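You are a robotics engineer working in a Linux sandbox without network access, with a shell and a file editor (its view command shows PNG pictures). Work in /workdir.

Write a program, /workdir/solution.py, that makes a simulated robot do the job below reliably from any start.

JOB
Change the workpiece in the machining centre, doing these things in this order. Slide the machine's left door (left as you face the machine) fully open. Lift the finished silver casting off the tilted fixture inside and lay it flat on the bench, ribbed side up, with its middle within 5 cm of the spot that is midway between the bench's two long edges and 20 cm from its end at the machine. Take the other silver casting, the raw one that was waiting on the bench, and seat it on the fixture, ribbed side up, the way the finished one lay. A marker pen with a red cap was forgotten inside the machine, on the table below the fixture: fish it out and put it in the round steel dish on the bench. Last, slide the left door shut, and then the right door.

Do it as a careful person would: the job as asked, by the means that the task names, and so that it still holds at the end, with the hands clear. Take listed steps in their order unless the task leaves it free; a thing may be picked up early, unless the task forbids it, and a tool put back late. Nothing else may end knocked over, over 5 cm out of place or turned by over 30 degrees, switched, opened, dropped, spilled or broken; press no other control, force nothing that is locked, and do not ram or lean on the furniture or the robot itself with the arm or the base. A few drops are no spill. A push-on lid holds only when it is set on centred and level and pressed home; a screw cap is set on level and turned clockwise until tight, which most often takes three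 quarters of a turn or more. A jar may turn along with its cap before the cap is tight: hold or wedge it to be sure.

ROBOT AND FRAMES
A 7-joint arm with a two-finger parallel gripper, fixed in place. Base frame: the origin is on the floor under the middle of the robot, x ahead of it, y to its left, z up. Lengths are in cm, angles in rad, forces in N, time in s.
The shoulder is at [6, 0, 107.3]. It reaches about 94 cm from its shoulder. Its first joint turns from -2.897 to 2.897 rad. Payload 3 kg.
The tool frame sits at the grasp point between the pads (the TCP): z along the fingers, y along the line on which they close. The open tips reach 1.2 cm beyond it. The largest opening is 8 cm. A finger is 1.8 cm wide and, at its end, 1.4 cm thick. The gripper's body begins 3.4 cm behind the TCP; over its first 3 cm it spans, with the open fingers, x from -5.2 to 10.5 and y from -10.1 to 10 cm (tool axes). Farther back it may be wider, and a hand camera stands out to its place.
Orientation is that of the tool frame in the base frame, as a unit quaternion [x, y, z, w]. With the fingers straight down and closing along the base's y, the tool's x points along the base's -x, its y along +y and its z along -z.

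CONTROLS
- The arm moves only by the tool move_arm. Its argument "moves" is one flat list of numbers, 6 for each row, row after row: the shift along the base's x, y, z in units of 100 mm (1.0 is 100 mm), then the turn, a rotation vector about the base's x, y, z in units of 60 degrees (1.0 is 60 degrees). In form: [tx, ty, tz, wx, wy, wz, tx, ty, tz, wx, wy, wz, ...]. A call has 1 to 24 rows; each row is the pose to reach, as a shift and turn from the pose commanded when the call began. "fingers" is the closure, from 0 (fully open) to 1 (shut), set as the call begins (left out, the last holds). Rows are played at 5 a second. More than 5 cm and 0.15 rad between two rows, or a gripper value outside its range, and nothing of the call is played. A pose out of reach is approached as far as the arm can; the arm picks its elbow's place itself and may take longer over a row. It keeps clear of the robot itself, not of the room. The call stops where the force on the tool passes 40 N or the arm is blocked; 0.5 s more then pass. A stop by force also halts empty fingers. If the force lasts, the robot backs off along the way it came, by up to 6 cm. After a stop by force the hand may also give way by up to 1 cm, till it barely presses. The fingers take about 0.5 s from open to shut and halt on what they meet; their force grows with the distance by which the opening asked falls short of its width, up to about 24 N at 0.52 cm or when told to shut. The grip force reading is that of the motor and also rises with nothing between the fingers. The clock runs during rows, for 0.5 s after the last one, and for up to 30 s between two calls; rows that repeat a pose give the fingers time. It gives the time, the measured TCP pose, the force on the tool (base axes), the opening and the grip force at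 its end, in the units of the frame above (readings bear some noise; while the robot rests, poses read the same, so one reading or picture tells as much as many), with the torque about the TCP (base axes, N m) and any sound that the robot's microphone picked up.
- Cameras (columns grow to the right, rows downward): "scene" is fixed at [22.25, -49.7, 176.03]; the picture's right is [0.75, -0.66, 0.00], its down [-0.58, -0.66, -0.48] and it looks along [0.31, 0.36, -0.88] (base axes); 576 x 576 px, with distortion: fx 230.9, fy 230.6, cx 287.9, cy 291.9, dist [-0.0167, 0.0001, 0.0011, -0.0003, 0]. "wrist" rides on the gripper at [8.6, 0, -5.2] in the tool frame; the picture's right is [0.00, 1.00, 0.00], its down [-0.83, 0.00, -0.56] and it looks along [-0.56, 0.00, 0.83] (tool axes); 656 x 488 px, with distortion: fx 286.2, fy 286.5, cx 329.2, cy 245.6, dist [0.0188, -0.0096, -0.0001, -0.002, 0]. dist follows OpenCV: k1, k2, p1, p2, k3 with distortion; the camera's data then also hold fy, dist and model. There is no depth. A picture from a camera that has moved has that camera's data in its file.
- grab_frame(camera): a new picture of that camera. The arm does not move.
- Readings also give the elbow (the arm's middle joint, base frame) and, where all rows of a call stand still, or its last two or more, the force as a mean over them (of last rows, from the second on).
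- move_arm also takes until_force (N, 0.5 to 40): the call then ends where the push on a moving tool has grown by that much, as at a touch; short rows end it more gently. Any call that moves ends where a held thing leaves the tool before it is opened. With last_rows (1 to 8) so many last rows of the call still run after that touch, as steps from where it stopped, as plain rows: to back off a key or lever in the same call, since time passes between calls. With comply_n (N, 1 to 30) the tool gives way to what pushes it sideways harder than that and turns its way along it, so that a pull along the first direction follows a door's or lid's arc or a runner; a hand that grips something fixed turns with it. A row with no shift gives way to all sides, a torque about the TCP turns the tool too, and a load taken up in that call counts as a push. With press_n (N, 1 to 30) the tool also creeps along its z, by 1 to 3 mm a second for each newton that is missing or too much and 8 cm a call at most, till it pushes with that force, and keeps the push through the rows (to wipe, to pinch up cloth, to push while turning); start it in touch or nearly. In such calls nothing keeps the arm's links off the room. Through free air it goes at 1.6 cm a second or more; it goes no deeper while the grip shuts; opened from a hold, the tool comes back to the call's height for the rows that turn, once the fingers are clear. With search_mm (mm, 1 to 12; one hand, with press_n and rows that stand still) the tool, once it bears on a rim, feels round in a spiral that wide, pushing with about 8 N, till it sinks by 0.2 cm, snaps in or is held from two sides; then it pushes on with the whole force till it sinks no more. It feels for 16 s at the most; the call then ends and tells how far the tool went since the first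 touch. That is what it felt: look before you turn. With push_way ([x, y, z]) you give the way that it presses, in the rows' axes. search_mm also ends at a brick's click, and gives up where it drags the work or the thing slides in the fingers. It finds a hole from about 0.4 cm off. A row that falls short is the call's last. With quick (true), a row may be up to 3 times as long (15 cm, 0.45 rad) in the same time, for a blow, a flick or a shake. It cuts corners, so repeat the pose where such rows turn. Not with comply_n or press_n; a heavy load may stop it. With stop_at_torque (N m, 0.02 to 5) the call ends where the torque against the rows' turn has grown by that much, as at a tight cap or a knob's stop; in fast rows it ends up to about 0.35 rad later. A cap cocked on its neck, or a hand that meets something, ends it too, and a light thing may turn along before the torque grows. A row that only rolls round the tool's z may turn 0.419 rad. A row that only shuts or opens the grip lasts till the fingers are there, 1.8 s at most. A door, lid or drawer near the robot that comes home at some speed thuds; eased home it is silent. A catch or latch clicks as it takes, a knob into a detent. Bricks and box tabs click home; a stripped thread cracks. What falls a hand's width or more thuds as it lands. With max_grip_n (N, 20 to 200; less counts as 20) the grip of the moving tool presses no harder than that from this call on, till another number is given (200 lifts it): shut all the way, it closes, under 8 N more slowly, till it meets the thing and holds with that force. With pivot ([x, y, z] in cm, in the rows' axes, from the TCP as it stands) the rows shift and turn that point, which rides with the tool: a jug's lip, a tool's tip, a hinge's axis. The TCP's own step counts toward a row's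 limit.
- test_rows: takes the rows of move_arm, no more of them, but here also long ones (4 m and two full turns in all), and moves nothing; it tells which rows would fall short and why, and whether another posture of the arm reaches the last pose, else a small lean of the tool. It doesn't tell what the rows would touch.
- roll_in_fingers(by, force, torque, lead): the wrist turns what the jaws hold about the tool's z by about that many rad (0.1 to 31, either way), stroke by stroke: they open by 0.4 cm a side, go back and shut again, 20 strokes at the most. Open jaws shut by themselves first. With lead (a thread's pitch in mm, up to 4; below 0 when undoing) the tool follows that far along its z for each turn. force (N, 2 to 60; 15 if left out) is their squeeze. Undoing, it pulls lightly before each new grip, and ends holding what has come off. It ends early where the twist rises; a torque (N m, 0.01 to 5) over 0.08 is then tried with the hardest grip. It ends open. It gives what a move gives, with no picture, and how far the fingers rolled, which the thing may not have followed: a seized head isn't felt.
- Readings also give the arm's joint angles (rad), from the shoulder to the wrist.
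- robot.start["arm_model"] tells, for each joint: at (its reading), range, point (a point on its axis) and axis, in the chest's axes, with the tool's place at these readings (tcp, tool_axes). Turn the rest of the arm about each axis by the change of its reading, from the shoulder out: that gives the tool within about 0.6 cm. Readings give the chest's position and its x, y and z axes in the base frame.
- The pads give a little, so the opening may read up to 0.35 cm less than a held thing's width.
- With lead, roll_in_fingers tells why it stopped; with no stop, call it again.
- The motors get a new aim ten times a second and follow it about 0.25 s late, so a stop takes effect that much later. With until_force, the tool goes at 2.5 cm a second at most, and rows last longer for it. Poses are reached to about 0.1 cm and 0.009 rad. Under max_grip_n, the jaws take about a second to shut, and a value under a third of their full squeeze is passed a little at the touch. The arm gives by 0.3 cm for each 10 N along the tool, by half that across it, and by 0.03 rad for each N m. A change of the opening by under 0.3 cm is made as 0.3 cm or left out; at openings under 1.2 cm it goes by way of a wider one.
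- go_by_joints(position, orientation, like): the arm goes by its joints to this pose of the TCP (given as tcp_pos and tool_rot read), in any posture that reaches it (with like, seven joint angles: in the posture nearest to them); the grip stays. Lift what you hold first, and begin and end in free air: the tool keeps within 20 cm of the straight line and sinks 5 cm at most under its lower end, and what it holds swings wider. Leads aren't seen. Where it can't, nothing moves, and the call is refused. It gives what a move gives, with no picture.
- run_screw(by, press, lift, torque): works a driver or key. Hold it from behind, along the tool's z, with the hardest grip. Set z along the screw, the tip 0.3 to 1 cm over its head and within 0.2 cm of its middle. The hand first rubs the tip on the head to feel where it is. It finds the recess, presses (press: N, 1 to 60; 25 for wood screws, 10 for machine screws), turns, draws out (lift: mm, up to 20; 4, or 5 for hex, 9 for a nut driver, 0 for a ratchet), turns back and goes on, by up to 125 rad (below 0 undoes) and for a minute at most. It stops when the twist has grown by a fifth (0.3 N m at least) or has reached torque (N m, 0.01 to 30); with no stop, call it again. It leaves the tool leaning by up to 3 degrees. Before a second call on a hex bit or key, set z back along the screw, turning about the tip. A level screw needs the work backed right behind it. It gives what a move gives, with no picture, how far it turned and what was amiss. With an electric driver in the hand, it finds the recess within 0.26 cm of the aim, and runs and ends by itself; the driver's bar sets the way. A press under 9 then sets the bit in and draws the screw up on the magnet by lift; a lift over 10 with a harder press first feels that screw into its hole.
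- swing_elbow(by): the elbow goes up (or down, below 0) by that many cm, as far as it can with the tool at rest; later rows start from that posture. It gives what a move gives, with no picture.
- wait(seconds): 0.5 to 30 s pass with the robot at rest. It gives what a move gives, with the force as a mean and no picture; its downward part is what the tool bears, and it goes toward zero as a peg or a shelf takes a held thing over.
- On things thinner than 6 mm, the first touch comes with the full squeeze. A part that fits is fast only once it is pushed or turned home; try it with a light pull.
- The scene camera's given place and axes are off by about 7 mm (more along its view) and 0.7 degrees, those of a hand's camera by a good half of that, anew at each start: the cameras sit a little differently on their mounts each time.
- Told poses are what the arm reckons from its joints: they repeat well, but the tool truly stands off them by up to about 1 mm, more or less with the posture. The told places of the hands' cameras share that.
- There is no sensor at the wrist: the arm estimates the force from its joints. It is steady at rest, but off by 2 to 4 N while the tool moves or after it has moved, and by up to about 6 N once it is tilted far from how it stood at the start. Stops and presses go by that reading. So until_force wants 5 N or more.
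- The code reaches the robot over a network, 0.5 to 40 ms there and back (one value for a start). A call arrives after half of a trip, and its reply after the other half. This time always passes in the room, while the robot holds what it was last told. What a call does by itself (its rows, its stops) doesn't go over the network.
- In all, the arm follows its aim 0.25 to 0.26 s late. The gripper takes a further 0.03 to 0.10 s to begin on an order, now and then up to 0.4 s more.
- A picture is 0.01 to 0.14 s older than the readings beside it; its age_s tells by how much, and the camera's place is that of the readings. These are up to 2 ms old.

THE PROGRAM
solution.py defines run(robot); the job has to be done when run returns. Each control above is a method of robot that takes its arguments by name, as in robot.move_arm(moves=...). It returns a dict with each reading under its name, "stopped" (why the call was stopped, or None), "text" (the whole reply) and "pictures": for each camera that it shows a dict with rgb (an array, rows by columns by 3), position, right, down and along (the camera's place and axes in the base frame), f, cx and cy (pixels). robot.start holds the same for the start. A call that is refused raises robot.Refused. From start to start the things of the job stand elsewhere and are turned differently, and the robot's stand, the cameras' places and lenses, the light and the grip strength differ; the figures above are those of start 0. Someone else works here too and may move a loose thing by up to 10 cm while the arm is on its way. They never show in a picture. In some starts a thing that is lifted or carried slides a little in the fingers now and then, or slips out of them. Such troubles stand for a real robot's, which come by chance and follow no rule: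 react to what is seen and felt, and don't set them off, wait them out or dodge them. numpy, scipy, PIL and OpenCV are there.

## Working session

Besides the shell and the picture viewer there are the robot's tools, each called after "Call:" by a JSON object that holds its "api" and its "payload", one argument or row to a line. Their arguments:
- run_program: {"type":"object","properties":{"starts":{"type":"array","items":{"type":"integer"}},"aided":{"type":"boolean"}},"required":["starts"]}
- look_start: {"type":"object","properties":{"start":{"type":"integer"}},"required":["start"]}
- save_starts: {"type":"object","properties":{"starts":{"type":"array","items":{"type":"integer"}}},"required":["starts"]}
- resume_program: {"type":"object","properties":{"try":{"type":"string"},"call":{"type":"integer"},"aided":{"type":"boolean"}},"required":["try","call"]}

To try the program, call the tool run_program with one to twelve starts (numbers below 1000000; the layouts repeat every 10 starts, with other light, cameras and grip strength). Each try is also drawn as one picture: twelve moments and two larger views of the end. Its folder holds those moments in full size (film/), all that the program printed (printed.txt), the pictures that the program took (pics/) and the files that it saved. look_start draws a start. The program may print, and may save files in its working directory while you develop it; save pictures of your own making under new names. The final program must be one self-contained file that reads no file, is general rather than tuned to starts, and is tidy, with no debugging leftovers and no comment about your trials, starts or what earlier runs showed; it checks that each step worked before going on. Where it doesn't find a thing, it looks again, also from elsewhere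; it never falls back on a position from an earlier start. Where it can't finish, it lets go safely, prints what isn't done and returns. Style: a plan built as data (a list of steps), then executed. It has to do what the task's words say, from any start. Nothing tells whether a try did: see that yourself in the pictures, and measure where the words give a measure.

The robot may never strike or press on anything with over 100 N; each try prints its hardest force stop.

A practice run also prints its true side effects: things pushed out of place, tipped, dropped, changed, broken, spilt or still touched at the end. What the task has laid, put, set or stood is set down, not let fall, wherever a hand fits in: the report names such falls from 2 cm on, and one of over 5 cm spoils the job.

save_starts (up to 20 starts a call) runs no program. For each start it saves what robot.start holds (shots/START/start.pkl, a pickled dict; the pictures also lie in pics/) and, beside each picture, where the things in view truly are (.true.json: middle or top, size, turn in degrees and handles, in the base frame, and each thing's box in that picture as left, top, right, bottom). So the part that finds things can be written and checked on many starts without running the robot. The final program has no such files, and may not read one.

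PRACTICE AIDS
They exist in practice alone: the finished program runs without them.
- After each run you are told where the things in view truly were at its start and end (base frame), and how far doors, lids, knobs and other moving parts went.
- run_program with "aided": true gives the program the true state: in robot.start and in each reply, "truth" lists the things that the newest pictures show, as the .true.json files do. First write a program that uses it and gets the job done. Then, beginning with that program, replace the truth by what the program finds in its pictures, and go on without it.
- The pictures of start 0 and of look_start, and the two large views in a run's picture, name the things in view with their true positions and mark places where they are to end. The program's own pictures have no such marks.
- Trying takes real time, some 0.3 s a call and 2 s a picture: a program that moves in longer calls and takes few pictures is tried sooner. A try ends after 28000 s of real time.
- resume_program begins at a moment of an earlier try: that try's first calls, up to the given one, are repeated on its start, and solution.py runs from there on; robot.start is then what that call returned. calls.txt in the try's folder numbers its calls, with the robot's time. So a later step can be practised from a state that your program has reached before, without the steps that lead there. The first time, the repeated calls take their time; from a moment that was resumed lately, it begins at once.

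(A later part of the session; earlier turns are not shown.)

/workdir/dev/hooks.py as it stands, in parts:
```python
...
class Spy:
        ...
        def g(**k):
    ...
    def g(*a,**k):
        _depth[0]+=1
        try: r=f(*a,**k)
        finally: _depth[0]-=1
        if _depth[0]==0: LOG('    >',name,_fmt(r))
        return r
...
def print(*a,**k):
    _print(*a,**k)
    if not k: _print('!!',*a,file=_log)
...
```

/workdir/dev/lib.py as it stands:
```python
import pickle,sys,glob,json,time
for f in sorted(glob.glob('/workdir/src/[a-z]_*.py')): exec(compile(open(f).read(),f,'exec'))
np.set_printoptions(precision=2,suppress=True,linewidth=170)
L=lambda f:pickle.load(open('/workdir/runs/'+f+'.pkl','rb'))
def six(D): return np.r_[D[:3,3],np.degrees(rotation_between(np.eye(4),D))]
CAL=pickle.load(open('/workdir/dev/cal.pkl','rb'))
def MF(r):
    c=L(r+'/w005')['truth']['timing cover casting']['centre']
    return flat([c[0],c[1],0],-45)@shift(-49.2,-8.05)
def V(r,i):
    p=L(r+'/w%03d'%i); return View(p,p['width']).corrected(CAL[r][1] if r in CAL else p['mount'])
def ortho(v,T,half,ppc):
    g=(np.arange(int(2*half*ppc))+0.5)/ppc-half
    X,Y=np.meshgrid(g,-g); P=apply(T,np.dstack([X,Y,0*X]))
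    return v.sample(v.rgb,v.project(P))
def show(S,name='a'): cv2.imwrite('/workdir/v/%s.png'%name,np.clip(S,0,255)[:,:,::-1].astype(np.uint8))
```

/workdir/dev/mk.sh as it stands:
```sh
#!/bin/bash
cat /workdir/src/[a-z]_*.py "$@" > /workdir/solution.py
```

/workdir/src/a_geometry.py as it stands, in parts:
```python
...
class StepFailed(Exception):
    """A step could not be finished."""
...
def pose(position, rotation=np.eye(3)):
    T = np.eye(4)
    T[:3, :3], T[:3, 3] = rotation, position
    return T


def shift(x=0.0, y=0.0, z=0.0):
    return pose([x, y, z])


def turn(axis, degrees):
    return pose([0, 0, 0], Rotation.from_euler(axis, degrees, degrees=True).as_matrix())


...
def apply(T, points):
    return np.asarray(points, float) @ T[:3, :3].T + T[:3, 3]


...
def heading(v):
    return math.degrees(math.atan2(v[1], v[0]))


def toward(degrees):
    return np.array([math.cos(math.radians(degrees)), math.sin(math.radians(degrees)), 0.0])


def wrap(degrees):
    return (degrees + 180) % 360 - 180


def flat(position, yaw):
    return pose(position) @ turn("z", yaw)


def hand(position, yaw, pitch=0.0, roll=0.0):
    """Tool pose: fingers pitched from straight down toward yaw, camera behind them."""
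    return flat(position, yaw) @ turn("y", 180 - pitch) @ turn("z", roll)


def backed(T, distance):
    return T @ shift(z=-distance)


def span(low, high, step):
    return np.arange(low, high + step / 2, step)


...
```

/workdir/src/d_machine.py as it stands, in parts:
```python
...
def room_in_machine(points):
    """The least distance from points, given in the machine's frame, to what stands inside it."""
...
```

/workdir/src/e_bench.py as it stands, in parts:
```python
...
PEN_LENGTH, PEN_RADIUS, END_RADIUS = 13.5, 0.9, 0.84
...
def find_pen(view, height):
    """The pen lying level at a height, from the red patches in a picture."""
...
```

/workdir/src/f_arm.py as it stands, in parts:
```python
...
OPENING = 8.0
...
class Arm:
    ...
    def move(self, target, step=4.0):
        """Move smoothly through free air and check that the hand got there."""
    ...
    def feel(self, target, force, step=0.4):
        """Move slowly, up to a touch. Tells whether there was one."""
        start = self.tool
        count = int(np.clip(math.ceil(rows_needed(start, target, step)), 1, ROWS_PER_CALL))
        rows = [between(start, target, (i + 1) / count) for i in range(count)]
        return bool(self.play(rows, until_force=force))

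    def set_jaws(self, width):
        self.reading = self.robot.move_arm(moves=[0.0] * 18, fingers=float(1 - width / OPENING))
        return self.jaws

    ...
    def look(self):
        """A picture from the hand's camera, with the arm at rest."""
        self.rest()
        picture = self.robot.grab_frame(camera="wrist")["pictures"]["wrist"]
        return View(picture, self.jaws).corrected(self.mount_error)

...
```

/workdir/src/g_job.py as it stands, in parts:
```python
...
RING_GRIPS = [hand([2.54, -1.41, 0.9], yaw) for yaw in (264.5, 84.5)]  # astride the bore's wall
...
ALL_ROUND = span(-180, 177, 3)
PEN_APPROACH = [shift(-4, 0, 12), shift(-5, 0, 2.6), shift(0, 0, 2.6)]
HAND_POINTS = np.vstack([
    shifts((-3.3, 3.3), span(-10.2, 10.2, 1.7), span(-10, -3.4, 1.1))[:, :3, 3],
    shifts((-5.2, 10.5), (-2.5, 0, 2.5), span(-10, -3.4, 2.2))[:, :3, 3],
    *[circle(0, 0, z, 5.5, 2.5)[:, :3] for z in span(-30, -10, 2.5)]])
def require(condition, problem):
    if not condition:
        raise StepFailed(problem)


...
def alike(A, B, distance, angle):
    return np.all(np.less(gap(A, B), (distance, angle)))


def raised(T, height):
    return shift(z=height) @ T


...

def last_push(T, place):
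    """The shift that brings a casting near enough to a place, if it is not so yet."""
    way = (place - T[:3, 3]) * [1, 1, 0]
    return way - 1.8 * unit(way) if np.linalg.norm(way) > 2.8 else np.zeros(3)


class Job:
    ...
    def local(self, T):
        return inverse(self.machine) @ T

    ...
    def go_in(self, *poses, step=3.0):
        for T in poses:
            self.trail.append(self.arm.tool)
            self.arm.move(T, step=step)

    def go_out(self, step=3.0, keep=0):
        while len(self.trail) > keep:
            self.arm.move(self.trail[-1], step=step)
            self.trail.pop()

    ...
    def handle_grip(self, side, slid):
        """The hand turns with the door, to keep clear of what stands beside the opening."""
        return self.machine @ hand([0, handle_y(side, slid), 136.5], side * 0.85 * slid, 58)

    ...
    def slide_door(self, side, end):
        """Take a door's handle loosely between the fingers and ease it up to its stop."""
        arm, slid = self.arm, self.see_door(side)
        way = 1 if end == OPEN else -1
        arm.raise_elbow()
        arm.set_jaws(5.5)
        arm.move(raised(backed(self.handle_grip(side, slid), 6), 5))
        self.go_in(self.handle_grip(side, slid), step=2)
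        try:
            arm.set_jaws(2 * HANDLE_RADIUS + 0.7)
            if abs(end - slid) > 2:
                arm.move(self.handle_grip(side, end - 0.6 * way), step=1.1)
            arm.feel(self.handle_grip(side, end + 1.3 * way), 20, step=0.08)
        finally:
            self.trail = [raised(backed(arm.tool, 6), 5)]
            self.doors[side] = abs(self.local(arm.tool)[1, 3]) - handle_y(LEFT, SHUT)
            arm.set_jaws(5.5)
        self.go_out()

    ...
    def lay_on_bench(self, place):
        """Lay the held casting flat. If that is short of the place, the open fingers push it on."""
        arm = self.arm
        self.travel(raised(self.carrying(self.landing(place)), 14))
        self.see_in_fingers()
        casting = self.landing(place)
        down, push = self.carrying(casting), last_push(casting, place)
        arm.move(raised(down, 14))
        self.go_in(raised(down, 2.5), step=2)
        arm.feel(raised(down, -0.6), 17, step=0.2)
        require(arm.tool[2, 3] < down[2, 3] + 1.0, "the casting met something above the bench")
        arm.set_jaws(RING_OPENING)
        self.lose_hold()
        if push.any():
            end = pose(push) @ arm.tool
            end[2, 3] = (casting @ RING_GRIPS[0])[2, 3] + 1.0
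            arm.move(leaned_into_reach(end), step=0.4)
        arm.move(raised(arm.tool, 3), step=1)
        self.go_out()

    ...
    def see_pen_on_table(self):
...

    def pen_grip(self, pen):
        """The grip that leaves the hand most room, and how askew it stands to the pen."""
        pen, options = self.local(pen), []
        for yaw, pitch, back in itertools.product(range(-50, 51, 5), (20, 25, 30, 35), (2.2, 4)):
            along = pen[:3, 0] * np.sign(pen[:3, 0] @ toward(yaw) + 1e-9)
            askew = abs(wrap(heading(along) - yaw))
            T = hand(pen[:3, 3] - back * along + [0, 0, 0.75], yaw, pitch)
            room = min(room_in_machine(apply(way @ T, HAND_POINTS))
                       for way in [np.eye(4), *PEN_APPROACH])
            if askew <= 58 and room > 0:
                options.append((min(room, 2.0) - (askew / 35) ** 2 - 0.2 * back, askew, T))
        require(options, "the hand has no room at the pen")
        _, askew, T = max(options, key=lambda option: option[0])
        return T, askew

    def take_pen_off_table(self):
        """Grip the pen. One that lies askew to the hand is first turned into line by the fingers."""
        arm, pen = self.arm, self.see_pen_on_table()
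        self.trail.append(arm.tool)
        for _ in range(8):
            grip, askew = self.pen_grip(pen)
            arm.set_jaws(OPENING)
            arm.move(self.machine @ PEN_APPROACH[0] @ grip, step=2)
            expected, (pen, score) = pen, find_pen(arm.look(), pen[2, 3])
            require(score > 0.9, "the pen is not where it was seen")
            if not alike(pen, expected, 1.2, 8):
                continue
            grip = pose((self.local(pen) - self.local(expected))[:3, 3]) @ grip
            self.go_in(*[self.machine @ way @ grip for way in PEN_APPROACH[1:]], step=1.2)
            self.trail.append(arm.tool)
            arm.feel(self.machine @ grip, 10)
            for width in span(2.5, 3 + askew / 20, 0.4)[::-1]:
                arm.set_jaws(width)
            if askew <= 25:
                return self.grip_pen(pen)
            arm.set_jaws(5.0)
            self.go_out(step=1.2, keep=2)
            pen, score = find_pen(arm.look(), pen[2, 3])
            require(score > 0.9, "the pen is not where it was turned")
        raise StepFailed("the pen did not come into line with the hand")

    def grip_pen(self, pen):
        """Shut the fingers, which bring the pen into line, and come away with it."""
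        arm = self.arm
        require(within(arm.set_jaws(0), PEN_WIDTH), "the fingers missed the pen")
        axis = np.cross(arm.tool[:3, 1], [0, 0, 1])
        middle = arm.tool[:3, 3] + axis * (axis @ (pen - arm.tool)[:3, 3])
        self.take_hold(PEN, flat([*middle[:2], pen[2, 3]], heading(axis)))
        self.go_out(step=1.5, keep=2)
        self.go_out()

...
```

```bash
cd /workdir && python3 - <<'E'
import re
p='src/g_job.py'; s=open(p).read()
def rep(a,b):
    global s
    assert s.count(a)==1,(s.count(a),a)
    s=s.replace(a,b)
# doors
rep('''        arm.move(raised(backed(self.handle_grip(side, slid), 6), 5))
        self.go_in(self.handle_grip(side, slid), step=2)
''','''        clear, before = way_to_handle(self.handle_grip(side, slid))
        arm.move(clear)
        self.go_in(before, self.handle_grip(side, slid), step=2)
''')
rep('''            self.trail = [raised(backed(arm.tool, 6), 5)]
''','''            self.trail = way_to_handle(arm.tool)
''')
rep('''def last_push(T, place):''','''def way_to_handle(grip):
    """Poses that lead to a grip on a door's handle, the last stretch along the fingers."""
    return [raised(backed(grip, 6), 5), backed(grip, 4)]


def way_to_pen(grip, slant):
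    """Poses that lead in under the fixture to above a grip, in the machine's frame."""
    above = raised(grip, 2.6)
    return [pose(apply(turn("y", -slant), [0, 0, 11])) @ above, above]


def last_push(T, place):''')
# push
rep('''            end = pose(push) @ arm.tool
            end[2, 3] = (casting @ RING_GRIPS[0])[2, 3] + 1.0
''','''            arm.move(raised(arm.tool, 0.4), step=1)
            end = pose(push) @ arm.tool
            end[2, 3] = (casting @ RING_GRIPS[0])[2, 3] + 1.2
''')
# pen
rep('''PEN_APPROACH = [shift(-4, 0, 12), shift(-5, 0, 2.6), shift(0, 0, 2.6)]
''','')
a=s.index('    def pen_grip(self, pen):'); b=s.index('    def grip_pen(self, pen):')
s=s[:a]+'''    def pen_grip(self, pen):
        """The grip that leaves the hand most room, how askew to the pen it is, and the slant to it."""
        pen, options = self.local(pen), []
        for yaw, pitch, back in itertools.product(span(-50, 50, 5), span(15, 40, 5), (2.2, 4, 5.6)):
            along = pen[:3, 0] * np.sign(pen[:3, 0] @ toward(yaw) + 1e-9)
            askew = abs(wrap(heading(along) - yaw))
            grip = hand(pen[:3, 3] - back * along + [0, 0, 0.75], yaw, pitch)
            far_end = grip[:3, 3] + (PEN_LENGTH / 2 + back) * toward(yaw)
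            points = np.vstack([apply(grip, HAND_POINTS), far_end])
            for slant in (20, 40, 60) if askew <= 60 and room_in_machine(points) > 0 else ():
                start, end = (T[:3, 3] - grip[:3, 3] for T in way_to_pen(grip, slant))
                swept = np.vstack([points + step for step in [0, *np.linspace(start, end, 4)]])
                room = room_in_machine(swept)
                merit = min(room, 2.0) - (askew / 35) ** 2 - 0.2 * back - 0.01 * slant
                options += [(merit, grip, askew, slant)] if room > 0 else []
        require(options, "the hand has no room at the pen")
        return max(options, key=lambda option: option[0])[1:]

    def take_pen_off_table(self):
        """Grip the pen. One that lies askew to the hand is first turned into line by the fingers."""
        arm, pen = self.arm, self.see_pen_on_table()
        self.trail.append(arm.tool)
        for _ in range(8):
            grip, askew, slant = self.pen_grip(pen)
            arm.set_jaws(OPENING)
            arm.move(self.machine @ way_to_pen(grip, slant)[0], step=2)
            expected, (pen, score) = pen, find_pen(arm.look(), pen[2, 3])
            require(score > 0.9, "the pen is not where it was seen")
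            if not alike(pen, expected, 1.2, 8):
                continue
            grip = pose((self.local(pen) - self.local(expected))[:3, 3]) @ grip
            self.go_in(self.machine @ way_to_pen(grip, slant)[1], step=1.2)
            self.trail.append(arm.tool)
            arm.feel(self.machine @ grip, 10)
            for width in span(2.5, 3 + askew / 20, 0.4)[::-1]:
                arm.set_jaws(width)
            if askew <= 25:
                return self.grip_pen(pen)
            arm.set_jaws(5.0)
            self.go_out(step=1.2, keep=2)
            pen, score = find_pen(arm.look(), pen[2, 3])
            require(score > 0.9, "the pen is not where it was turned")
        raise StepFailed("the pen did not come into line with the hand")

'''+s[b:]
open(p,'w').write(s)
E
cat > dev/t26.py <<'E'
from lib import *
class J(Job):
    def __init__(s): s.machine=np.eye(4)
j=J()
def info(p):
    try: g,a,sl=j.pen_grip(flat([p[0],p[1],92.9],p[2]))
    except StepFailed: return None
    P=apply(g,HAND_POINTS)
    st,en=(T[:3,3]-g[:3,3] for T in way_to_pen(g,sl))
    r=room_in_machine(np.vstack([P+t for t in [0,*np.linspace(st,en,4)]]))
    return r,heading(g[:3,2]),math.degrees(math.acos(-g[2,2])),np.linalg.norm(g[:2,3]-p[:2]),sl,a
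t=time.time()
for p in [(30.3,-2.9,90),(32.1,-7.5,43),(32.5,1,-41),(29.9,.1,138),(33.1,11.7,223),(30.9,3.6,-69),(32.1,9.1,43),(32.6,1.9,-42),(33.2,10.6,172),(29.5,-11.6,-82),(36.7,2,184)]:
    print(p,np.array(info(p)))
print((time.time()-t)/11)
for h in (0,45,75,90,105,135):
    print('heading',h)
    for X in (29,31,33,35,37,39,41):
        print(X,' '.join(('%4.1f'%g[0] if g else '  --') for Y in (-18,-12,-6,0,6,12,18) for g in [info((X,Y,h))]))
E
cd dev && python3 t26.py
```

```text
(30.3, -2.9, 90) [ 0.26 40.   40.    2.2  20.   50.  ]
(32.1, -7.5, 43) [ 1.9 15.  20.   2.2 60.  28. ]
(32.5, 1, -41) [  1.91 -20.    35.     2.2   60.    21.  ]
(29.9, 0.1, 138) [  2.21 -35.    35.     2.2   40.     7.  ]
(33.1, 11.7, 223) [ 1.67 20.   40.    2.2  60.   23.  ]
(30.9, 3.6, -69) [  1.47 -30.    40.     2.2   40.    39.  ]
(32.1, 9.1, 43) [ 1.85 25.   40.    2.2  60.   18.  ]
(32.6, 1.9, -42) [  2.01 -20.    40.     2.2   60.    22.  ]
(33.2, 10.6, 172) [  2.01 -20.    40.     2.2   60.    12.  ]
(29.5, -11.6, -82) [  1.65 -35.    40.     2.2   40.    47.  ]
(36.7, 2, 184) [ 0.28 10.   35.    2.2  60.    6.  ]
0.39244974743236194
heading 0
29   --  1.8  2.7  2.4  2.4  2.7  2.9
31   --  1.8  2.2  3.4  3.4  3.1  4.0
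33   --  1.4  2.8  2.8  2.8  2.0  2.0
35   --  0.6  0.6  0.6  0.6  0.6  0.6
37   --  0.1  0.1  0.1  0.1  0.1  0.1
39   --   --   --   --   --   --   --
41   --  0.3  0.3   --   --  0.3  0.3
heading 45
29   --   --  2.0  2.0  2.0  2.0  2.0
31   --   --  2.1  2.0  2.0  2.0  2.0
33   --   --  1.7  1.7  1.7  1.7  1.7
35   --   --  0.1  0.2  0.2  0.2  0.2
37   --   --   --   --   --   --   --
39   --   --   --   --   --   --   --
41   --   --   --   --   --   --   --
heading 75
29   --   --  2.0  1.7  1.7  1.7  1.7
31   --   --  1.5  1.9  1.9  1.9  1.9
33   --   --  0.8  0.8  0.8  0.8  0.8
35   --   --  0.1  0.1  0.1  0.1  0.1
37   --   --   --   --   --   --   --
39   --   --   --   --   --   --   --
41   --   --   --   --   --   --   --
heading 90
29  0.2  1.8  1.8  1.8  1.8  1.8  1.8
31  0.2  0.3  0.3  0.3  0.3  0.3  0.3
33   --   --   --   --   --   --   --
35   --   --   --   --   --   --   --
37   --   --   --   --   --   --   --
39   --   --   --   --   --   --   --
41   --   --   --   --   --   --   --
heading 105
29  2.0  1.7  1.7  1.7  1.7  1.7  1.7
31  0.1  1.9  1.9  1.9  1.9  1.9  1.9
33  0.4  0.8  0.8  0.8  0.8  0.8  0.8
35   --  0.1  0.1  0.1  0.1  0.1  0.1
37   --   --   --   --   --   --   --
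39   --   --   --   --   --   --   --
41   --   --   --   --   --   --   --
heading 135
29  0.7  2.0  2.0  2.0  2.0  2.0  2.0
31  0.7  2.0  2.0  2.0  2.0  2.0  2.0
33  0.7  1.7  1.7  1.7  1.7  1.7  1.7
35  0.2  0.2  0.2  0.2  0.2  0.1  0.1
37   --   --   --   --   --   --   --
39   --   --   --   --   --   --   --
41   --   --   --   --   --   --   --
```

```bash
cd /workdir && python3 - <<'E'
p='src/g_job.py'; s=open(p).read()
def rep(a,b):
    global s
    assert s.count(a)==1,(s.count(a),a)
    s=s.replace(a,b)
rep('''def way_to_pen(grip, slant):
    """Poses that lead in under the fixture to above a grip, in the machine's frame."""
    above = raised(grip, 2.6)
    return [pose(apply(turn("y", -slant), [0, 0, 11])) @ above, above]


''','')
rep('''HAND_POINTS = np.vstack([''','''WAYS_TO_PEN = [  # shifts from a grip: down before the fixture, then level in under it
    np.array([(-run, 0, 12), (-run, 0, 7), (-run, 0, 2.6), (0, 0, 2.6)]) for run in (3, 6, 9, 12)]
HAND_POINTS = np.vstack([''')
a=s.index('    def pen_grip(self, pen):'); b=s.index('    def take_pen_off_table(self):')
s=s[:a]+'''    def pen_grip(self, pen):
        """The grip that leaves the hand most room, how askew to the pen it is, and the way to it."""
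        pen, options = self.local(pen), []
        for yaw, pitch, back in itertools.product(span(-50, 50, 5), span(15, 40, 5), (2.2, 4, 5.6)):
            along = pen[:3, 0] * np.sign(pen[:3, 0] @ toward(yaw) + 1e-9)
            askew = abs(wrap(heading(along) - yaw))
            grip = hand(pen[:3, 3] - back * along + [0, 0, 0.75], yaw, pitch)
            far_end = grip[:3, 3] + (PEN_LENGTH / 2 + back) * toward(yaw) - [0, 0, 0.75]
            points = np.vstack([apply(grip, HAND_POINTS), far_end])
            for way in WAYS_TO_PEN if askew <= 60 and room_in_machine(points) > 0 else ():
                room = room_in_machine(np.vstack([points + step for step in [0, *way]]))
                merit = min(room, 1.5) - (askew / 40) ** 2 - 0.2 * back + 0.04 * way[0, 0]
                options += [(merit, grip, askew, way)] if room > 0 else []
        require(options, "the hand has no room at the pen")
        return max(options, key=lambda option: option[0])[1:]

'''+s[b:]
rep('''            grip, askew, slant = self.pen_grip(pen)''','''            grip, askew, way = self.pen_grip(pen)''')
rep('''self.machine @ way_to_pen(grip, slant)[0], step=2)''','''self.machine @ pose(way[0]) @ grip, step=2)''')
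rep('''self.go_in(self.machine @ way_to_pen(grip, slant)[1], step=1.2)''','''self.go_in(*[self.machine @ pose(step) @ grip for step in way[2:]], step=1.2)''')
open(p,'w').write(s)
E
cat > dev/t26.py <<'E'
from lib import *
class J(Job):
    def __init__(s): s.machine=np.eye(4)
j=J()
def info(p):
    try: g,a,way=j.pen_grip(flat([p[0],p[1],92.9],p[2]))
    except StepFailed: return None
    P=apply(g,HAND_POINTS)
    r=room_in_machine(np.vstack([P+t for t in [0,*way]]))
    return r,heading(g[:3,2]),math.degrees(math.acos(-g[2,2])),np.linalg.norm(g[:2,3]-p[:2]),way[0,0],a
t=time.time()
for p in [(30.3,-2.9,90),(32.1,-7.5,43),(32.5,1,-41),(29.9,.1,138),(33.1,11.7,223),(30.9,3.6,-69),(32.1,9.1,43),(32.6,1.9,-42),(33.2,10.6,172),(29.5,-11.6,-82),(36.7,2,184)]:
    print(p,np.array(info(p)))
print((time.time()-t)/11)
for h in (0,45,75,90,135):
    print('heading',h)
    for X in (29,31,33,35,37,39,41):
        print(X,' '.join(('%4.1f'%g[0] if g else '  --') for Y in (-18,-12,-6,0,12) for g in [info((X,Y,h))]))
E
cd dev && python3 t26.py
```

```text
(30.3, -2.9, 90) [ 1.29 30.   40.    2.2  -6.   60.  ]
(32.1, -7.5, 43) [ 1.53 20.   30.    2.2  -6.   23.  ]
(32.5, 1, -41) [  1.52 -25.    40.     2.2   -6.    16.  ]
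(29.9, 0.1, 138) [  1.69 -30.    35.     2.2   -3.    12.  ]
(33.1, 11.7, 223) [ 1.67 20.   40.    2.2  -6.   23.  ]
(30.9, 3.6, -69) [  1.47 -30.    40.     2.2   -6.    39.  ]
(32.1, 9.1, 43) [ 1.85 25.   40.    2.2  -6.   18.  ]
(32.6, 1.9, -42) [  1.4 -25.   40.    2.2  -6.   17. ]
(33.2, 10.6, 172) [  1.88 -10.    25.     2.2   -6.     2.  ]
(29.5, -11.6, -82) [  1.65 -35.    40.     2.2   -6.    47.  ]
(36.7, 2, 184) [  1.85   5.    35.     4.   -12.     1.  ]
0.577534632249312
heading 0
29   --  1.4  1.7  2.1  1.8
31   --  1.4  1.6  1.7  2.1
33   --  1.4  2.3  1.7  1.8
35   --  0.9  2.1  1.8  1.8
37   --  0.6  1.9  1.6  1.6
39   --  0.6  1.6  1.9  1.6
41   --  0.3  0.3   --  0.3
heading 45
29   --   --  1.7  1.8  1.9
31   --   --  1.5  1.8  1.8
33   --   --  1.7  1.7  1.7
35   --   --  1.4  1.4  1.4
37   --   --  1.3  1.8  1.8
39   --   --  0.2  0.2  0.2
41   --   --   --   --   --
heading 75
29   --   --  1.4  1.7  1.7
31   --   --  1.5  1.5  1.5
33   --   --  1.6  1.6  1.6
35   --   --  0.1  0.1  0.1
37   --   --   --   --   --
39   --   --   --   --   --
41   --   --   --   --   --
heading 90
29  0.2  1.2  1.2  1.2  1.2
31  0.2  0.3  0.3  0.7  0.3
33   --   --   --   --   --
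35   --   --   --   --   --
37   --   --   --   --   --
39   --   --   --   --   --
41   --   --   --   --   --
heading 135
29  0.7  1.9  1.9  1.7  1.8
31  0.7  1.8  1.8  1.8  1.8
33  0.7  1.7  1.7  1.7  1.7
35  0.2  1.4  1.4  1.4  1.4
37   --  1.8  1.8  1.8  1.8
39   --  0.2  0.2  0.2  0.2
41   --   --   --   --   --
```

```bash
cd /workdir && sed -i 's/if askew <= 60 and room_in_machine/if askew <= 58 and room_in_machine/' src/g_job.py && cd dev && python3 t26.py | head -12 && ./mk.sh hooks.py && python3 -c "import ast;ast.parse(open('/workdir/solution.py').read())"
```

```text
(30.3, -2.9, 90) [ 0.67 35.   40.    2.2  -3.   55.  ]
(32.1, -7.5, 43) [ 1.53 20.   30.    2.2  -6.   23.  ]
(32.5, 1, -41) [  1.52 -25.    40.     2.2   -6.    16.  ]
(29.9, 0.1, 138) [  1.69 -30.    35.     2.2   -3.    12.  ]
(33.1, 11.7, 223) [ 1.67 20.   40.    2.2  -6.   23.  ]
(30.9, 3.6, -69) [  1.47 -30.    40.     2.2   -6.    39.  ]
(32.1, 9.1, 43) [ 1.85 25.   40.    2.2  -6.   18.  ]
(32.6, 1.9, -42) [  1.4 -25.   40.    2.2  -6.   17. ]
(33.2, 10.6, 172) [  1.88 -10.    25.     2.2   -6.     2.  ]
(29.5, -11.6, -82) [  1.65 -35.    40.     2.2   -6.    47.  ]
(36.7, 2, 184) [  1.85   5.    35.     4.   -12.     1.  ]
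0.5424962693994696
```

Call:
{"api": "run_program", "payload": {
  "starts": [0,8,15,16,17,19],
  "aided": true
}}

```text
start 0: the program ran to its end; ended at 460 s after 233 calls; force stops 0; side effects: none; picture: runs/029_start0/film.png
truly, at the start (base frame, cm): left machine door middle [62.4, 6.0, 145.3], slid to 0.0 (shut 0.0, open 44.8); timing cover casting middle [78.7, -37.9, 125.5], turned -135.0 degrees; robot bench top [36.4, 105.0, 72.0], turned -135.0 degrees; raw timing cover middle [19.1, 70.1, 73.5], turned -135.0 degrees; fixture seat top [79.3, -38.6, 124.3], turned -135.0 degrees; marker pen middle [57.6, -32.3, 92.9], turned 45.0 degrees; chip dish middle [47.4, 34.6, 74.1], turned -135.0 degrees; right machine door middle [-8.3, -64.7, 145.3], slid to 44.8 (shut 0.0, open 44.8); front fixture clamp middle [61.1, -30.6, 117.7], turned to 72.0 degrees (shut 0.0, open 72.0)
truly, at the end (base frame, cm): left machine door middle [62.4, 6.0, 145.3], slid to -0.0 (shut 0.0, open 44.8); timing cover casting middle [60.3, 60.4, 73.5], turned -122.0 degrees; robot bench top [36.4, 105.0, 72.0], turned -135.0 degrees; raw timing cover middle [78.7, -37.9, 125.5], turned -135.0 degrees; fixture seat top [79.3, -38.6, 124.3], turned -135.0 degrees; marker pen middle [47.2, 34.5, 76.2], turned -45.0 degrees; chip dish middle [47.4, 34.6, 74.1], turned -135.0 degrees; right machine door middle [23.4, -33.0, 145.3], slid to -0.0 (shut 0.0, open 44.8)
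truly, parts that move: left machine door slides from 0 (shut) to 448 (open) mm: 0 at the start, 0 to 448 on the way, -0 at the end; right machine door slides from 0 (shut) to 448 (open) mm: 448 at the start, -0 to 448 on the way, -0 at the end; front fixture clamp turns from 0 (shut) to 72 (open) degrees: 72 at the start, 72 to 72 on the way, 72 at the end; front piston rod slides from 0 (shut) to 13 (open) mm: 13.3 at the start, 13.3 to 13.3 on the way, 13.3 at the end; right fixture clamp turns from 0 (shut) to 72 (open) degrees: 72 at the start, 72 to 72 on the way, 72 at the end; tilting fixture turns from 0 (shut) to 35 (open) degrees: 35 at the start, 35 to 35 on the way, 35 at the end; left fixture clamp turns from 0 (shut) to 72 (open) degrees: 72 at the start, 72 to 72 on the way, 72 at the end; right piston rod slides from 0 (shut) to 13 (open) mm: 13.3 at the start, 13.3 to 13.3 on the way, 13.3 at the end
The job is done.

start 8: the program ran to its end; ended at 397 s after 190 calls; force stops 0; side effects: none; picture: runs/029_start8/film.png
truly, at the start (base frame, cm): left machine door middle [62.4, 6.0, 145.3], slid to 0.0 (shut 0.0, open 44.8); timing cover casting middle [78.7, -37.9, 125.5], turned -135.0 degrees; robot bench top [36.4, 105.0, 72.0], turned -135.0 degrees; raw timing cover middle [19.1, 70.1, 73.5], turned -135.0 degrees; fixture seat top [79.3, -38.6, 124.3], turned -135.0 degrees; marker pen middle [69.2, -24.8, 92.9], turned 127.0 degrees; chip dish middle [47.4, 34.6, 74.1], turned -135.0 degrees; right machine door middle [-8.3, -64.7, 145.3], slid to 44.8 (shut 0.0, open 44.8)
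truly, at the end (base frame, cm): left machine door middle [62.4, 6.0, 145.3], slid to -0.0 (shut 0.0, open 44.8); timing cover casting middle [60.4, 60.8, 73.5], turned -112.0 degrees; robot bench top [36.4, 105.0, 72.0], turned -135.0 degrees; raw timing cover middle [78.7, -37.9, 125.5], turned -135.0 degrees; fixture seat top [79.3, -38.6, 124.3], turned -135.0 degrees; chip dish middle [47.3, 34.7, 74.1], turned -135.0 degrees; right machine door middle [23.4, -33.0, 145.3], slid to -0.0 (shut 0.0, open 44.8)
truly, parts that move: left machine door slides from 0 (shut) to 448 (open) mm: 0 at the start, 0 to 448 on the way, -0 at the end; right machine door slides from 0 (shut) to 448 (open) mm: 448 at the start, -0 to 448 on the way, -0 at the end; front fixture clamp turns from 0 (shut) to 72 (open) degrees: 72 at the start, 72 to 72 on the way, 72 at the end; front piston rod slides from 0 (shut) to 13 (open) mm: 13.3 at the start, 13.3 to 13.3 on the way, 13.3 at the end; right fixture clamp turns from 0 (shut) to 72 (open) degrees: 72 at the start, 72 to 72 on the way, 72 at the end; tilting fixture turns from 0 (shut) to 35 (open) degrees: 35 at the start, 35 to 35 on the way, 35 at the end; left fixture clamp turns from 0 (shut) to 72 (open) degrees: 72 at the start, 72 to 72 on the way, 72 at the end; right piston rod slides from 0 (shut) to 13 (open) mm: 13.3 at the start, 13.3 to 13.3 on the way, 13.3 at the end
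The job is done.

start 15: the program ran to its end; ended at 400 s after 201 calls; force stops 0; side effects: none; picture: runs/029_start15/film.png
truly, at the start (base frame, cm): left machine door middle [62.4, 13.1, 145.3], slid to 0.0 (shut 0.0, open 44.8); timing cover casting middle [78.7, -30.8, 125.5], turned -135.0 degrees; robot bench top [36.4, 112.1, 72.0], turned -135.0 degrees; raw timing cover middle [19.1, 77.2, 73.5], turned -135.0 degrees; fixture seat top [79.3, -31.5, 124.3], turned -135.0 degrees; marker pen middle [62.6, -21.0, 92.9], turned -114.0 degrees; chip dish middle [47.4, 41.7, 74.1], turned -135.0 degrees; right machine door middle [-8.3, -57.6, 145.3], slid to 44.8 (shut 0.0, open 44.8); front fixture clamp middle [61.2, -23.5, 117.7], turned to 72.0 degrees (shut 0.0, open 72.0)
truly, at the end (base frame, cm): left machine door middle [94.1, 44.8, 145.3], slid to 44.8 (shut 0.0, open 44.8); timing cover casting middle [59.9, 67.8, 73.5], turned -136.0 degrees; raw timing cover middle [78.7, -30.8, 125.5], turned -135.0 degrees; fixture seat top [79.3, -31.5, 124.3], turned -135.0 degrees; marker pen middle [65.7, -31.3, 92.9], turned -82.0 degrees; chip dish middle [47.4, 41.7, 74.1], turned -135.0 degrees; right machine door middle [-8.3, -57.6, 145.3], slid to 44.8 (shut 0.0, open 44.8)
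truly, parts that move: left machine door slides from 0 (shut) to 448 (open) mm: 0 at the start, 0 to 448 on the way, 448 at the end; right machine door slides from 0 (shut) to 448 (open) mm: 448 at the start, 448 to 448 on the way, 448 at the end; front fixture clamp turns from 0 (shut) to 72 (open) degrees: 72 at the start, 72 to 72 on the way, 72 at the end; front piston rod slides from 0 (shut) to 13 (open) mm: 13.3 at the start, 13.3 to 13.3 on the way, 13.3 at the end; right fixture clamp turns from 0 (shut) to 72 (open) degrees: 72 at the start, 72 to 72 on the way, 72 at the end; tilting fixture turns from 0 (shut) to 35 (open) degrees: 35 at the start, 35 to 35 on the way, 35 at the end; left fixture clamp turns from 0 (shut) to 72 (open) degrees: 72 at the start, 72 to 72 on the way, 72 at the end; right piston rod slides from 0 (shut) to 13 (open) mm: 13.3 at the start, 13.3 to 13.3 on the way, 13.3 at the end
Trouble with 'put the pen in the dish': the pen is not where it was seen
Trouble with 'put the pen in the dish': the hand has no room at the pen
Trouble with 'put the pen in the dish': the hand has no room at the pen
Trouble with 'put the pen in the dish': the hand has no room at the pen
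Trouble with 'put the pen in the dish': the hand has no room at the pen
Not done: put the pen in the dish; shut the left door; shut the right door.

start 16: the program ran to its end; ended at 500 s after 231 calls; force stops 1, the hardest at 40 N; side effects: none; picture: runs/029_start16/film.png
truly, at the start (base frame, cm): left machine door middle [62.4, 13.1, 145.3], slid to 0.0 (shut 0.0, open 44.8); timing cover casting middle [78.7, -30.8, 125.5], turned -135.0 degrees; robot bench top [36.4, 112.1, 72.0], turned -135.0 degrees; raw timing cover middle [25.7, 82.0, 73.5], turned -39.0 degrees; fixture seat top [79.3, -31.5, 124.3], turned -135.0 degrees; marker pen middle [67.3, -17.9, 92.9], turned -1.0 degrees; chip dish middle [47.4, 41.7, 74.1], turned -135.0 degrees; right machine door middle [-8.3, -57.6, 145.3], slid to 44.8 (shut 0.0, open 44.8)
truly, at the end (base frame, cm): left machine door middle [62.4, 13.1, 145.3], slid to -0.0 (shut 0.0, open 44.8); timing cover casting middle [60.3, 66.3, 73.5], turned -150.0 degrees; robot bench top [36.4, 112.1, 72.0], turned -135.0 degrees; raw timing cover middle [78.7, -30.8, 125.5], turned -135.0 degrees; fixture seat top [79.3, -31.5, 124.3], turned -135.0 degrees; chip dish middle [47.4, 41.7, 74.1], turned -135.0 degrees; right machine door middle [23.4, -25.9, 145.3], slid to -0.0 (shut 0.0, open 44.8)
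truly, parts that move: left machine door slides from 0 (shut) to 448 (open) mm: 0 at the start, 0 to 448 on the way, -0 at the end; right machine door slides from 0 (shut) to 448 (open) mm: 448 at the start, -0 to 448 on the way, -0 at the end; front fixture clamp turns from 0 (shut) to 72 (open) degrees: 72 at the start, 72 to 72 on the way, 72 at the end; front piston rod slides from 0 (shut) to 13 (open) mm: 13.3 at the start, 13.3 to 13.3 on the way, 13.3 at the end; right fixture clamp turns from 0 (shut) to 72 (open) degrees: 72 at the start, 72 to 72 on the way, 72 at the end; tilting fixture turns from 0 (shut) to 35 (open) degrees: 35 at the start, 35 to 35 on the way, 35 at the end; left fixture clamp turns from 0 (shut) to 72 (open) degrees: 72 at the start, 72 to 72 on the way, 72 at the end; right piston rod slides from 0 (shut) to 13 (open) mm: 13.3 at the start, 13.3 to 13.3 on the way, 13.3 at the end
Trouble with 'lay the finished casting on the bench': the fingers missed the bore's wall
The job is done.

start 17: the program ran to its end; ended at 400 s after 193 calls; force stops 0; side effects: none; picture: runs/029_start17/film.png
truly, at the start (base frame, cm): left machine door middle [62.4, 6.0, 145.3], slid to 0.0 (shut 0.0, open 44.8); timing cover casting middle [78.7, -37.9, 125.5], turned -135.0 degrees; raw timing cover middle [19.1, 70.1, 73.5], turned -135.0 degrees; fixture seat top [79.3, -38.6, 124.3], turned -135.0 degrees; marker pen middle [62.6, -30.5, 92.9], turned -87.0 degrees; chip dish middle [47.4, 34.6, 74.1], turned -135.0 degrees; right machine door middle [-8.3, -64.7, 145.3], slid to 44.8 (shut 0.0, open 44.8)
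truly, at the end (base frame, cm): left machine door middle [62.4, 6.0, 145.3], slid to -0.0 (shut 0.0, open 44.8); timing cover casting middle [60.3, 60.5, 73.5], turned -122.0 degrees; robot bench top [36.4, 105.0, 72.0], turned -135.0 degrees; raw timing cover middle [78.8, -37.8, 125.5], turned -135.0 degrees; fixture seat top [79.3, -38.6, 124.3], turned -135.0 degrees; marker pen middle [47.3, 34.6, 76.4], turned -45.0 degrees; chip dish middle [47.4, 34.6, 74.1], turned -135.0 degrees; right machine door middle [23.4, -33.0, 145.3], slid to -0.0 (shut 0.0, open 44.8)
truly, parts that move: left machine door slides from 0 (shut) to 448 (open) mm: 0 at the start, 0 to 448 on the way, -0 at the end; right machine door slides from 0 (shut) to 448 (open) mm: 448 at the start, -0 to 448 on the way, -0 at the end; front fixture clamp turns from 0 (shut) to 72 (open) degrees: 72 at the start, 72 to 72 on the way, 72 at the end; front piston rod slides from 0 (shut) to 13 (open) mm: 13.3 at the start, 13.3 to 13.3 on the way, 13.3 at the end; right fixture clamp turns from 0 (shut) to 72 (open) degrees: 72 at the start, 72 to 72 on the way, 72 at the end; tilting fixture turns from 0 (shut) to 35 (open) degrees: 35 at the start, 35 to 35 on the way, 35 at the end; left fixture clamp turns from 0 (shut) to 72 (open) degrees: 72 at the start, 72 to 72 on the way, 72 at the end; right piston rod slides from 0 (shut) to 13 (open) mm: 13.3 at the start, 13.3 to 13.3 on the way, 13.3 at the end
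The job is done.

start 19: the program ran to its end; ended at 230 s after 120 calls; force stops 0; side effects: cover on the floor; cover was dropped, not set down; picture: runs/029_start19/film.png
truly, at the start (base frame, cm): left machine door middle [62.4, 6.1, 145.3], slid to 0.0 (shut 0.0, open 44.8); timing cover casting middle [78.7, -37.8, 125.5], turned -135.0 degrees; robot bench top [36.4, 105.0, 72.0], turned -135.0 degrees; raw timing cover middle [19.1, 70.1, 73.5], turned -135.0 degrees; fixture seat top [79.3, -38.6, 124.3], turned -135.0 degrees; marker pen middle [50.9, -37.9, 92.9], turned -127.0 degrees; chip dish middle [47.4, 34.7, 74.1], turned -135.0 degrees; right machine door middle [-8.3, -64.7, 145.3], slid to 44.8 (shut 0.0, open 44.8)
truly, at the end (base frame, cm): left machine door middle [94.1, 37.7, 145.3], slid to 44.8 (shut 0.0, open 44.8); timing cover casting middle [60.3, 60.4, 73.5], turned -122.0 degrees; robot bench top [36.4, 105.0, 72.0], turned -135.0 degrees; raw timing cover middle [39.8, 4.9, 10.4], turned -107.0 degrees; fixture seat top [79.3, -38.6, 124.3], turned -135.0 degrees; marker pen middle [50.9, -37.9, 92.9], turned -127.0 degrees; chip dish middle [42.8, 36.3, 74.1], turned -129.0 degrees; right machine door middle [-8.3, -64.7, 145.3], slid to 44.8 (shut 0.0, open 44.8)
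truly, parts that move: left machine door slides from 0 (shut) to 448 (open) mm: 0 at the start, 0 to 448 on the way, 448 at the end; right machine door slides from 0 (shut) to 448 (open) mm: 448 at the start, 448 to 448 on the way, 448 at the end; front fixture clamp turns from 0 (shut) to 72 (open) degrees: 72 at the start, 72 to 72 on the way, 72 at the end; front piston rod slides from 0 (shut) to 13 (open) mm: 13.3 at the start, 13.3 to 13.3 on the way, 13.3 at the end; right fixture clamp turns from 0 (shut) to 72 (open) degrees: 72 at the start, 72 to 72 on the way, 72 at the end; tilting fixture turns from 0 (shut) to 35 (open) degrees: 35 at the start, 35 to 35 on the way, 35 at the end; left fixture clamp turns from 0 (shut) to 72 (open) degrees: 72 at the start, 72 to 72 on the way, 72 at the end; right piston rod slides from 0 (shut) to 13 (open) mm: 13.3 at the start, 13.3 to 13.3 on the way, 13.3 at the end
Trouble with 'seat the raw casting on the fixture': stopped in row 16: the held thing left the tool; the commanded pose is now the measured one
Trouble with 'seat the raw casting on the fixture': the raw casting was not found on the bench
Trouble with 'seat the raw casting on the fixture': the raw casting was not found on the bench
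Trouble with 'seat the raw casting on the fixture': the raw casting was not found on the bench
Trouble with 'seat the raw casting on the fixture': the raw casting was not found on the bench
Not done: seat the raw casting on the fixture; put the pen in the dish; shut the left door; shut the right door.
```

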